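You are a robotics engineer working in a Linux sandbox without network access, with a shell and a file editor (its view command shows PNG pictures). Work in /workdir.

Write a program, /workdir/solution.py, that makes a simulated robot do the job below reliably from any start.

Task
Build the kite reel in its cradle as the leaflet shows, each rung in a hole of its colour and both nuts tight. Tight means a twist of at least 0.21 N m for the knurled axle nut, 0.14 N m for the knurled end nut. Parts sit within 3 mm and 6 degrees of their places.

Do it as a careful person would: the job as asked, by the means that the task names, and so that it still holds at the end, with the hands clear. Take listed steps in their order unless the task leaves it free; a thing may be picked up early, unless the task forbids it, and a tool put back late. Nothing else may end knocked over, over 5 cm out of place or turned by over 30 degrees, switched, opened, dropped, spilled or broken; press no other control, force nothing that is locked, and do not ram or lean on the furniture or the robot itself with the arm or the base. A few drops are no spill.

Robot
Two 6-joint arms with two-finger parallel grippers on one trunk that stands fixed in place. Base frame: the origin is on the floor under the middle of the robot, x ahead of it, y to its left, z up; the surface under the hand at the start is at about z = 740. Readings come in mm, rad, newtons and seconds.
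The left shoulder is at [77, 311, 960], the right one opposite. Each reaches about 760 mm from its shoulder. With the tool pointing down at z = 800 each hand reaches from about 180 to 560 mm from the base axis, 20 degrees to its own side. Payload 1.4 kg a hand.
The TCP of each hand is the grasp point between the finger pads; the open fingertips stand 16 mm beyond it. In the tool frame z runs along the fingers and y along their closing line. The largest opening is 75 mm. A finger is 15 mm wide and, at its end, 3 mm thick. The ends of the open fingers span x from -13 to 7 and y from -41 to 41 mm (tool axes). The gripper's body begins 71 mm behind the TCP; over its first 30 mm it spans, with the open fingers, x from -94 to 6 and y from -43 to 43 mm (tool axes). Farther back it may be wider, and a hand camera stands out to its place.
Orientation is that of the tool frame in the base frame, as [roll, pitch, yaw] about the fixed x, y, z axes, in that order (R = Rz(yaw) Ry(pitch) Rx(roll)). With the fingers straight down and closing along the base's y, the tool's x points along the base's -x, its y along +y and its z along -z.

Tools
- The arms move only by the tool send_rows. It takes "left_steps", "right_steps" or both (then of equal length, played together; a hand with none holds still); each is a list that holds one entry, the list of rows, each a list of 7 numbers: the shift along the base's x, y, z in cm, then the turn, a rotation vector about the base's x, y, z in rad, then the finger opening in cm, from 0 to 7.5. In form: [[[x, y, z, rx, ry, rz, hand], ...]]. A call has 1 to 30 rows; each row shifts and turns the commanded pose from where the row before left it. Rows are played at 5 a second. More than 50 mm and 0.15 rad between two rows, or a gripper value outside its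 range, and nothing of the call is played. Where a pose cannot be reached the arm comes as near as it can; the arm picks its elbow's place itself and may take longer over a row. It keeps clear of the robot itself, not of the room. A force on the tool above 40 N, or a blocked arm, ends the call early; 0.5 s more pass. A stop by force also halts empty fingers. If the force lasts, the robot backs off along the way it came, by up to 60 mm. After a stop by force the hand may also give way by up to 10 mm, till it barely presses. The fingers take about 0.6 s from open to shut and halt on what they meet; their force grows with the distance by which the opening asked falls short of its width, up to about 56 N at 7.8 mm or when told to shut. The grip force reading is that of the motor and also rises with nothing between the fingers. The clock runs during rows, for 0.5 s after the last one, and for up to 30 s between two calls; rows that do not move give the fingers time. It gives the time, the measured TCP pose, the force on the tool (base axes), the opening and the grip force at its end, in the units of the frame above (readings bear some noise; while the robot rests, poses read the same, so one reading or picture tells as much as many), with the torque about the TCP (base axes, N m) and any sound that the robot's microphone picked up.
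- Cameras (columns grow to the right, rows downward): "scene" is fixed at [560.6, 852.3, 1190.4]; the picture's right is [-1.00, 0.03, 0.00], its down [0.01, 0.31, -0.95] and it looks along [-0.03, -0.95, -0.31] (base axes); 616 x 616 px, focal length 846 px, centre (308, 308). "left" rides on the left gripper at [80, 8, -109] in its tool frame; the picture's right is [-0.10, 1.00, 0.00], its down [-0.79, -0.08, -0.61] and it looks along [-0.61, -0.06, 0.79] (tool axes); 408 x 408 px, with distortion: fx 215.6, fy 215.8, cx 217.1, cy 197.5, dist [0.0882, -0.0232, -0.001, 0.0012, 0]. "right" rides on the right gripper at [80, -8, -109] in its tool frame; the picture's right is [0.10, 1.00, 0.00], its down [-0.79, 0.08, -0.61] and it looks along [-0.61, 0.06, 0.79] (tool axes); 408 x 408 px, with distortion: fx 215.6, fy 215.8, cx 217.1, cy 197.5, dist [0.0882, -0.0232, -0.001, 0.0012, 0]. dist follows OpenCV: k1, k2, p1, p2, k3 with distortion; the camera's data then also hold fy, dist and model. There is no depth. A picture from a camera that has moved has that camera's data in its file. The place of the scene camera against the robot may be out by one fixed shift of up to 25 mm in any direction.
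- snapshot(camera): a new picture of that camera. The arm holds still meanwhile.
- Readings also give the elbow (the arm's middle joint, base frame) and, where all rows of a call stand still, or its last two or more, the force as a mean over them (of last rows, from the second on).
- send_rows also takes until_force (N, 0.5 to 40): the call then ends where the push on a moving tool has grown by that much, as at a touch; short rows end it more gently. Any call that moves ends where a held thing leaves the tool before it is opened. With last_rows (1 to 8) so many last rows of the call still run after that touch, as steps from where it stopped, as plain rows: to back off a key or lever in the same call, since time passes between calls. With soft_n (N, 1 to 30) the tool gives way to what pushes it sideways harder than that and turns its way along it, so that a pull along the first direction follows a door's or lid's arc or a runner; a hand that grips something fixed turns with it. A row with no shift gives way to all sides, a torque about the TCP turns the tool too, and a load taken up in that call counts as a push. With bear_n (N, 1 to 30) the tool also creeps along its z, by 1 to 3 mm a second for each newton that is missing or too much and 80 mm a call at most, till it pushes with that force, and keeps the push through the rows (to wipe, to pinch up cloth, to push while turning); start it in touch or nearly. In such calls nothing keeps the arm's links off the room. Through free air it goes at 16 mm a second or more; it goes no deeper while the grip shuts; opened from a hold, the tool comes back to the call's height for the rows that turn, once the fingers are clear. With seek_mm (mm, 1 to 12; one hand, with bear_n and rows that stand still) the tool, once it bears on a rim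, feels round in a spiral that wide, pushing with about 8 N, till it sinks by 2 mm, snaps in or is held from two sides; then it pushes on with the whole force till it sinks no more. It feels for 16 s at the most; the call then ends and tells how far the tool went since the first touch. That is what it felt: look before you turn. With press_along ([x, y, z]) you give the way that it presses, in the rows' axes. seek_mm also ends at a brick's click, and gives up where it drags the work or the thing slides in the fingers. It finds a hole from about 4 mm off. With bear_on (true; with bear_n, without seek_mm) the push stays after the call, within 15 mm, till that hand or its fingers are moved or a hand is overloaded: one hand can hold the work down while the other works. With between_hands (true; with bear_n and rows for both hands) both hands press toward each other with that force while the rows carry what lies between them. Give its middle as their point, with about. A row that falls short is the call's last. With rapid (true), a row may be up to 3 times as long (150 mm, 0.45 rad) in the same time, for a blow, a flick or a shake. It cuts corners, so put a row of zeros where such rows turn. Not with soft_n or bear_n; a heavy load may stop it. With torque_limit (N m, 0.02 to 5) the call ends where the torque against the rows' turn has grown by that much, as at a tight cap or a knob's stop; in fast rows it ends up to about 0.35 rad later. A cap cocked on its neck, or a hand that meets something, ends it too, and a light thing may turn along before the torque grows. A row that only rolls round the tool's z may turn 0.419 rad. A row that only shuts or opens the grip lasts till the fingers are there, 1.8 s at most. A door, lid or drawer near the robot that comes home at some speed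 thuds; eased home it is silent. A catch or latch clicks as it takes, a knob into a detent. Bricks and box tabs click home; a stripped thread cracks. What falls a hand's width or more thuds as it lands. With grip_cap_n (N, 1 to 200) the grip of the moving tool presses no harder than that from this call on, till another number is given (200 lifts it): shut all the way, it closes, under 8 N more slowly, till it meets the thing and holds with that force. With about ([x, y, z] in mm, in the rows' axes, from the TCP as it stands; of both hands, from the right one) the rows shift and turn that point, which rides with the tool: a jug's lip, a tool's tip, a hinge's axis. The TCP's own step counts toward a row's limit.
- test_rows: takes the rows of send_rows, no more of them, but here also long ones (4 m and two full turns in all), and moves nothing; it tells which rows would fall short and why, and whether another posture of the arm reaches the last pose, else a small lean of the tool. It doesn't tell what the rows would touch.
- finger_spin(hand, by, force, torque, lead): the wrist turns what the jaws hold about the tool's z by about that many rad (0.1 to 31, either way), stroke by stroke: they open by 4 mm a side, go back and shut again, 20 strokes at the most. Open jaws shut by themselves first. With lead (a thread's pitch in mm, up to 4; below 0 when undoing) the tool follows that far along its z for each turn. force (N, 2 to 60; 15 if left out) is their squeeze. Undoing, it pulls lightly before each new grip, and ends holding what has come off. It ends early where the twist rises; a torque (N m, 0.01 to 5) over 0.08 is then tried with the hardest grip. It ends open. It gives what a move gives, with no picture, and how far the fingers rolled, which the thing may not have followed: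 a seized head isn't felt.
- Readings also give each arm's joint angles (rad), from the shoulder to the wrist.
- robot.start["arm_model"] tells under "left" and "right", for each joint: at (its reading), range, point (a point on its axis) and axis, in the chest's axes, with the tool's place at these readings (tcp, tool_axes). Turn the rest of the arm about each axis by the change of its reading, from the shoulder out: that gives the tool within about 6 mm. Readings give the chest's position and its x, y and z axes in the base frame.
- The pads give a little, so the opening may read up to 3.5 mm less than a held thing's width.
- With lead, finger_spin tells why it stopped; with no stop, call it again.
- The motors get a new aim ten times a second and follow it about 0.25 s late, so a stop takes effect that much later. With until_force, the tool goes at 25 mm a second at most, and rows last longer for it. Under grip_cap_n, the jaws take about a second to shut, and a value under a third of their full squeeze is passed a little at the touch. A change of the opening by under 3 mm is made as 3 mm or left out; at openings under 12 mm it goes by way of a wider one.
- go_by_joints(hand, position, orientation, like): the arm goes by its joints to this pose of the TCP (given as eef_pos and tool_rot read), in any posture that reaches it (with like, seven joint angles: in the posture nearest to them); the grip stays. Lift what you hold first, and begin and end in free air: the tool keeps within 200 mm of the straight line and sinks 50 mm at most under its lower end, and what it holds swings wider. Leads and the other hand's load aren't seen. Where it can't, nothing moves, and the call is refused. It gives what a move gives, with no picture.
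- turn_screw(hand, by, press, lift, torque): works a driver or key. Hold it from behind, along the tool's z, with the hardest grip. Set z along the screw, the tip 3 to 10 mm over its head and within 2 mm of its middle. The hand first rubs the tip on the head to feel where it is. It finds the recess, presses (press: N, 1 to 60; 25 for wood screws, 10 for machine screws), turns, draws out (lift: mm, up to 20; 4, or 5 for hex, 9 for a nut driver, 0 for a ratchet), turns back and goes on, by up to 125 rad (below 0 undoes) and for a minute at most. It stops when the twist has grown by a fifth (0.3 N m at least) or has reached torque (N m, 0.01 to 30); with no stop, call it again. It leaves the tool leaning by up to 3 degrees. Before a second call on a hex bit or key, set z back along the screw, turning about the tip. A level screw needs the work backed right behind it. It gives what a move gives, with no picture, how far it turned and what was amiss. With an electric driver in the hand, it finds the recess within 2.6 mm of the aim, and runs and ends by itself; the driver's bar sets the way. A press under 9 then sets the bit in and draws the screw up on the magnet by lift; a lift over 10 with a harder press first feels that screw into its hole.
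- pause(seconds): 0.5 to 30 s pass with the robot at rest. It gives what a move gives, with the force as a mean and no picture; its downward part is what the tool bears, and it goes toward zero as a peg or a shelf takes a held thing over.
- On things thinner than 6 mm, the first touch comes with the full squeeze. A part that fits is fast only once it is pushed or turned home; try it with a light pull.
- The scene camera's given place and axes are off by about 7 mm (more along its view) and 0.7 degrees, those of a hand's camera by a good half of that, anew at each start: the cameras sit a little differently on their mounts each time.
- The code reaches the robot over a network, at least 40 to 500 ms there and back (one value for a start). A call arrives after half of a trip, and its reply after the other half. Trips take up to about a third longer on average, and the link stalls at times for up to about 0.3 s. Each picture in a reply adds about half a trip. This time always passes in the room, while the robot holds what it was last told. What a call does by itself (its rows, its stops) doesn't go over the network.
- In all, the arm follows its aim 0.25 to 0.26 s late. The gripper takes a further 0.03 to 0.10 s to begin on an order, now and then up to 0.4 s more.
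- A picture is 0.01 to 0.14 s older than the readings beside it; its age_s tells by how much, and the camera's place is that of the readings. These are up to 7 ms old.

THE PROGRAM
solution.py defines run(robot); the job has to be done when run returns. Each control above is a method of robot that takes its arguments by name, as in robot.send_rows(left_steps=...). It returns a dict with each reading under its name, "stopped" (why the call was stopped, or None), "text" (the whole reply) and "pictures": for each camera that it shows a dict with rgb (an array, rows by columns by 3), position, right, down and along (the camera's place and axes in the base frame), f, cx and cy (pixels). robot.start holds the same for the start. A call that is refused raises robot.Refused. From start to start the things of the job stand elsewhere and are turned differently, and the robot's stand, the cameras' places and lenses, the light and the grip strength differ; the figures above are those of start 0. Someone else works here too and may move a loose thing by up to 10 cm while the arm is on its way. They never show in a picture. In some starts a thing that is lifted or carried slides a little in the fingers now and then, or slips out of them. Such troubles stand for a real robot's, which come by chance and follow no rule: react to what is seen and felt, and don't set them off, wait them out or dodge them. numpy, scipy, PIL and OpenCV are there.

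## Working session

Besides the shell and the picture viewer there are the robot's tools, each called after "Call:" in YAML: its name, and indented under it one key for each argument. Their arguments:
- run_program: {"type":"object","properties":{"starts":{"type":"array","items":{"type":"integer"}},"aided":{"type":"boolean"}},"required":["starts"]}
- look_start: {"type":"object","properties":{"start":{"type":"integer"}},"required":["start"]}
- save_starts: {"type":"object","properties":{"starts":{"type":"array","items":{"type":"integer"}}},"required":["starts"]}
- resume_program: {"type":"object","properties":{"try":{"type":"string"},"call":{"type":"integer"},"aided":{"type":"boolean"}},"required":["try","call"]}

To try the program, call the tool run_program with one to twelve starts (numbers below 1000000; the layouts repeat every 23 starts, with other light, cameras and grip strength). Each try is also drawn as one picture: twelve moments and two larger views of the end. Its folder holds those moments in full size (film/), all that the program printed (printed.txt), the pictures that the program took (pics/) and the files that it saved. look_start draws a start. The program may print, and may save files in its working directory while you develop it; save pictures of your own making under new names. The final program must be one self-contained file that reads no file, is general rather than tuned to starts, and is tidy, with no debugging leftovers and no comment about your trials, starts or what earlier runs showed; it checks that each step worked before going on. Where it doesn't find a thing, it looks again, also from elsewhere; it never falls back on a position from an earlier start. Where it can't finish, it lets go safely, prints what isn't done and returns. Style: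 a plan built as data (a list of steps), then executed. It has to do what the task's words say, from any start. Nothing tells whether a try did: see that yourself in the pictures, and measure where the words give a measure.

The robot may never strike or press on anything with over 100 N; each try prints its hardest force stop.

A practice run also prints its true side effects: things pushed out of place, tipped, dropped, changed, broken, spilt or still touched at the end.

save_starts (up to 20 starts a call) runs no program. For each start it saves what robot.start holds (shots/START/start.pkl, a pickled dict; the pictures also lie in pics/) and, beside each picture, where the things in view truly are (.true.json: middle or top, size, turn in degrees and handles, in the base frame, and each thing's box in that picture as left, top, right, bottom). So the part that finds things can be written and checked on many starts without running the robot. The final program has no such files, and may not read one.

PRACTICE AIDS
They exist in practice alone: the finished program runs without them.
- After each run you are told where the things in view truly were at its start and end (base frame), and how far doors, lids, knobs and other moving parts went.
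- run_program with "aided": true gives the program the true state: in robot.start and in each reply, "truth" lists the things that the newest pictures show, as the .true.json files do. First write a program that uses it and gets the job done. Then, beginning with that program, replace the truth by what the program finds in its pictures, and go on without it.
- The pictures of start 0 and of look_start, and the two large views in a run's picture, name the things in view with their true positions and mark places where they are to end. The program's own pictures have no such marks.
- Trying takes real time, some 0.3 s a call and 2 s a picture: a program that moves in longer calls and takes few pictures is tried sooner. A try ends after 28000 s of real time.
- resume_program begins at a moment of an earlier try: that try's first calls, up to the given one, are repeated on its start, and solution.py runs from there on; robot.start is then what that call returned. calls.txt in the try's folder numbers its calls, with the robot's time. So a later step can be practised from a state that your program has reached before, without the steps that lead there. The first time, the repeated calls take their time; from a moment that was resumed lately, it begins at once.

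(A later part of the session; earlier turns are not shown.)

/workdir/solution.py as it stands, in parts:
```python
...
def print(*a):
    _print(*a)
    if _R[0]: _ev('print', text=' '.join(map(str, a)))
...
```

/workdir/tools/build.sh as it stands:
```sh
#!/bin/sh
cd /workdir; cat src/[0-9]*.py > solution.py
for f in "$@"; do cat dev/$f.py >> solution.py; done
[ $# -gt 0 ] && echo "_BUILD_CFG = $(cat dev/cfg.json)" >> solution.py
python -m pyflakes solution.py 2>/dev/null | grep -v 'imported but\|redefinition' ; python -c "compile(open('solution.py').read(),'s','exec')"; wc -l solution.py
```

Call:
run_program:
  starts: [218]
  aided: true

```text
start 218: the program ran to its end; ended at 139 s after 68 calls; force stops 0; side effects: none; picture: runs/042_start218/film.png
truly, at the start (base frame, mm): red rung middle [549.0, 361.0, 782.0], turned -111.0 degrees; green rung middle [535.0, 321.0, 782.0], turned -111.0 degrees; red rung middle [505.0, 243.0, 782.0], turned -111.0 degrees; green rung middle [565.0, 265.0, 782.0], turned -111.0 degrees; red rung middle [580.0, 304.0, 782.0], turned -111.0 degrees; green rung middle [520.0, 282.0, 782.0], turned -111.0 degrees; red rung middle [550.0, 226.0, 782.0], turned -111.0 degrees; green rung middle [594.0, 344.0, 782.0], turned -111.0 degrees; top cheek middle [709.0, -192.0, 752.0], turned 87.0 degrees; hub tube middle [721.0, 265.0, 773.0], turned -96.0 degrees; steel washer middle [526.0, -82.0, 757.0], turned -104.0 degrees; finger guard middle [740.0, 197.0, 757.0], turned -91.0 degrees; rubber sleeve middle [471.0, 93.0, 775.0], turned -117.0 degrees; nylon washer middle [502.0, -179.0, 757.0], turned -104.0 degrees; knurled axle nut middle [749.0, -50.0, 747.0], turned 48.0 degrees; knurled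 end nut middle [468.0, -136.0, 755.0], turned -66.0 degrees
truly, at the end (base frame, mm): red rung middle [549.0, 361.0, 782.0], turned -111.0 degrees; green rung middle [535.0, 321.0, 782.0], turned -111.0 degrees; red rung middle [505.0, 243.0, 782.0], turned -111.0 degrees; green rung middle [565.0, 265.0, 782.0], turned -111.0 degrees; red rung middle [580.0, 304.0, 782.0], turned -111.0 degrees; green rung middle [520.0, 282.0, 782.0], turned -111.0 degrees; red rung middle [550.0, 226.0, 782.0], turned -111.0 degrees; green rung middle [594.0, 344.0, 782.0], turned -111.0 degrees; top cheek middle [709.0, -192.0, 752.0], turned 87.0 degrees; hub tube middle [721.0, 265.0, 773.0], turned -96.0 degrees; steel washer middle [526.0, -82.0, 757.0], turned -104.0 degrees; finger guard middle [740.0, 197.0, 757.0], turned -91.0 degrees; rubber sleeve middle [471.0, 93.0, 775.0], turned -117.0 degrees; nylon washer middle [502.0, -179.0, 757.0], turned -104.0 degrees; knurled axle nut middle [749.0, -50.0, 747.0], turned 48.0 degrees; knurled end nut middle [468.0, -136.0, 755.0], turned -66.0 degrees
STOPPED the left arm did not arrive goal [-22.  61.  19.  87.   0. -73.] at [-22.  61.  17.  78.  -0. -73.] off [ 39. -15.   3.]
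STOPPED the left arm did not arrive goal [-39.  33.  76.  14. -29. -25.] at [-43.  32.  76.  26. -39. -33.] off [-38.  15.  -1.]
Stopped: . Not done: gather the far parts; fit the hub tube; fit the red rung in hole 6; fit the green rung in hole 7; fit the green rung in hole 5; fit the red rung in hole 0; fit the red rung in hole 4; fit the green rung in hole 1; fit the green rung in hole 3; fit the red rung in hole 2; fit the top cheek; fit the steel washer; fit the axle nut; tighten the axle nut; fit the finger guard; fit the rubber sleeve; fit the nylon washer; fit the end nut; tighten the end nut.
calls 68 cpu 29 last step -1
```

View /tmp/m.png

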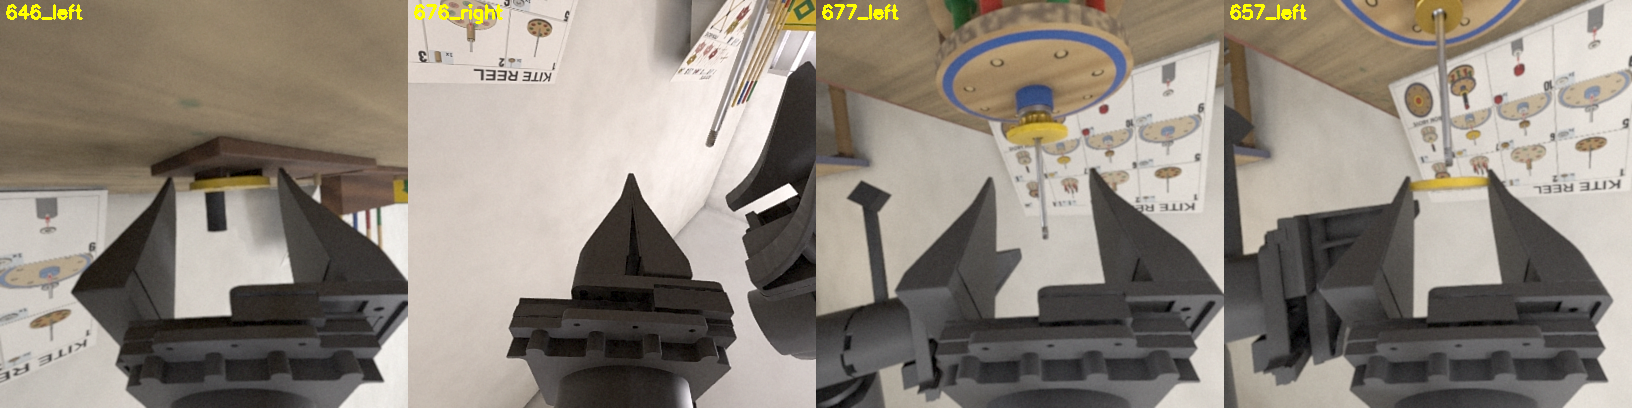

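```bash
cd /workdir && echo '{}' > dev/cfg.json && sh tools/build.sh && diff solution.py /tmp/solution_041.py && echo IDENTICAL; wc -l solution.py; python -c "import solution; print(callable(solution.run))"; diff /tmp/solution_040.py solution.py; tail -60 solution.py
```

```text
2292 solution.py
IDENTICAL
2292 solution.py
True
1312c1312,1313
<                 arm.travel(q[novelty.argmax()], wide)
---
>                 with suppress(Stopped):
>                     arm.travel(q[novelty.argmax()], wide)
1341c1342,1343
<         arm.travel(q[(sum(solid.hides(eyes, spot, 3.0) for solid in screens) - 0.9 * novelty).argmin()], cloud)
---
>         with suppress(Stopped):
>             arm.travel(q[(sum(solid.hides(eyes, spot, 3.0) for solid in screens) - 0.9 * novelty).argmin()], cloud)
        *(Fit(RUNGS[HOLE_COLOURS[hole]], 24.3, hole) for hole in holes),
        Fit(CHEEK, 61.0),
        Fit(STEEL, 74.3),
        Fit(AXLE_NUT, 90.3),
        Tighten(AXLE_NUT, 83.3, pitch=1.25, twist=0.27, squeeze=50),
        Fit(GUARD, 92.8),
        Fit(SLEEVE, 130.3),
        Fit(NYLON, 167.3),
        Fit(END_NUT, 186.3),
        Tighten(END_NUT, 180.3, pitch=1.0, twist=0.185, squeeze=42),
    ]
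    return [Gather([step for step in steps if isinstance(step, Fit)]), *steps]


def stand_down(shop):
    """Sets down what is held and parks both arms. One may have to wait for the other to get out of its way."""
    first, second = sorted(shop.arms, key=lambda arm: arm.load is not None)
    with suppress(Trouble):
        shop.park(first)
    for arm in (second, first):
        if arm.load:
            set_down(shop, arm)
        shop.park(arm)


def carry_out(shop, step):
    """Does a step; after trouble it clears the hands, looks over the bench anew where that may help and tries again."""
    in_doubt = False
    for attempt in range(ATTEMPTS):
        try:
            if attempt:
                stand_down(shop)
            if in_doubt:
                shop.survey_again()
            return step.do(shop)
        except Trouble as trouble:
            print(f"Could not {step} yet: {trouble}.")
            in_doubt = not isinstance(trouble, Unhandy)
    if not isinstance(step, Gather):
        raise Trouble(f"{ATTEMPTS} tries to {step} failed")
    stand_down(shop)


def run(robot):
    shop, to_do = Workshop(robot), ["find the reel and its parts"]
    try:
        for arm in shop.arms:
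            shop.park(arm)
        for arm in shop.arms:
            shop.calibrate_arm(arm)
        shop.take_stock()
        to_do = make_plan(shop.disc)
        while to_do:
            carry_out(shop, to_do[0])
            del to_do[0]
        print("The reel is built.")
    except Exception as trouble:
        print(f"Stopped: {trouble}. Not done: {'; '.join(map(str, to_do))}.")
        with suppress(Trouble, robot.Refused):
            stand_down(shop)
```

```bash
cd /workdir && grep -nE "open\(|pickle|json|imwrite|savez|np\.load|truth|cfg|debug|DEBUG|start [0-9]+|trial" solution.py | head -30; head -40 solution.py
```

```text
"""Builds the kite reel in its cradle."""
from contextlib import suppress
from copy import copy
from dataclasses import dataclass, replace
from functools import partial
from itertools import chain, islice, product

import cv2
import numpy as np
from numpy import radians as rad
from numpy.linalg import norm
from scipy.optimize import least_squares
from scipy.sparse.csgraph import dijkstra
from scipy.spatial import ConvexHull
from scipy.spatial.transform import Rotation


# ----------------------------------------------------------------------------
# Frames (4x4, may be stacked) and the arm's kinematics
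# ----------------------------------------------------------------------------
X, Y, Z = 0, 1, 2
SIDE = {"left": 1.0, "right": -1.0}
UPPER_ARM, FOREARM, WRIST, ELBOW_BEND = 264.0, 252.3, 73.9, 0.24
TCP_FROM_WRIST = np.array([44.0, 0.0, 166.4])
# Joint ranges, with the swing counted outward. Inward it ends where the arm would meet the trunk.
JOINT_LOW = np.array([-1.21, -1.535, -0.205, -1.535, -1.535, -2.059])
JOINT_HIGH = np.array([2.5, 2.059, 2.814, 1.535, 1.535, 2.059])
SWING_BACKLASH = rad(0.09)


def turn(axis, angle):
    angle = np.asarray(angle, float)
    i, j = (axis + 1) % 3, (axis + 2) % 3
    m = np.zeros(angle.shape + (4, 4))
    m[..., axis, axis] = m[..., 3, 3] = 1.0
    m[..., i, i] = m[..., j, j] = np.cos(angle)
    m[..., j, i] = np.sin(angle)
    m[..., i, j] = -m[..., j, i]
    return m
```

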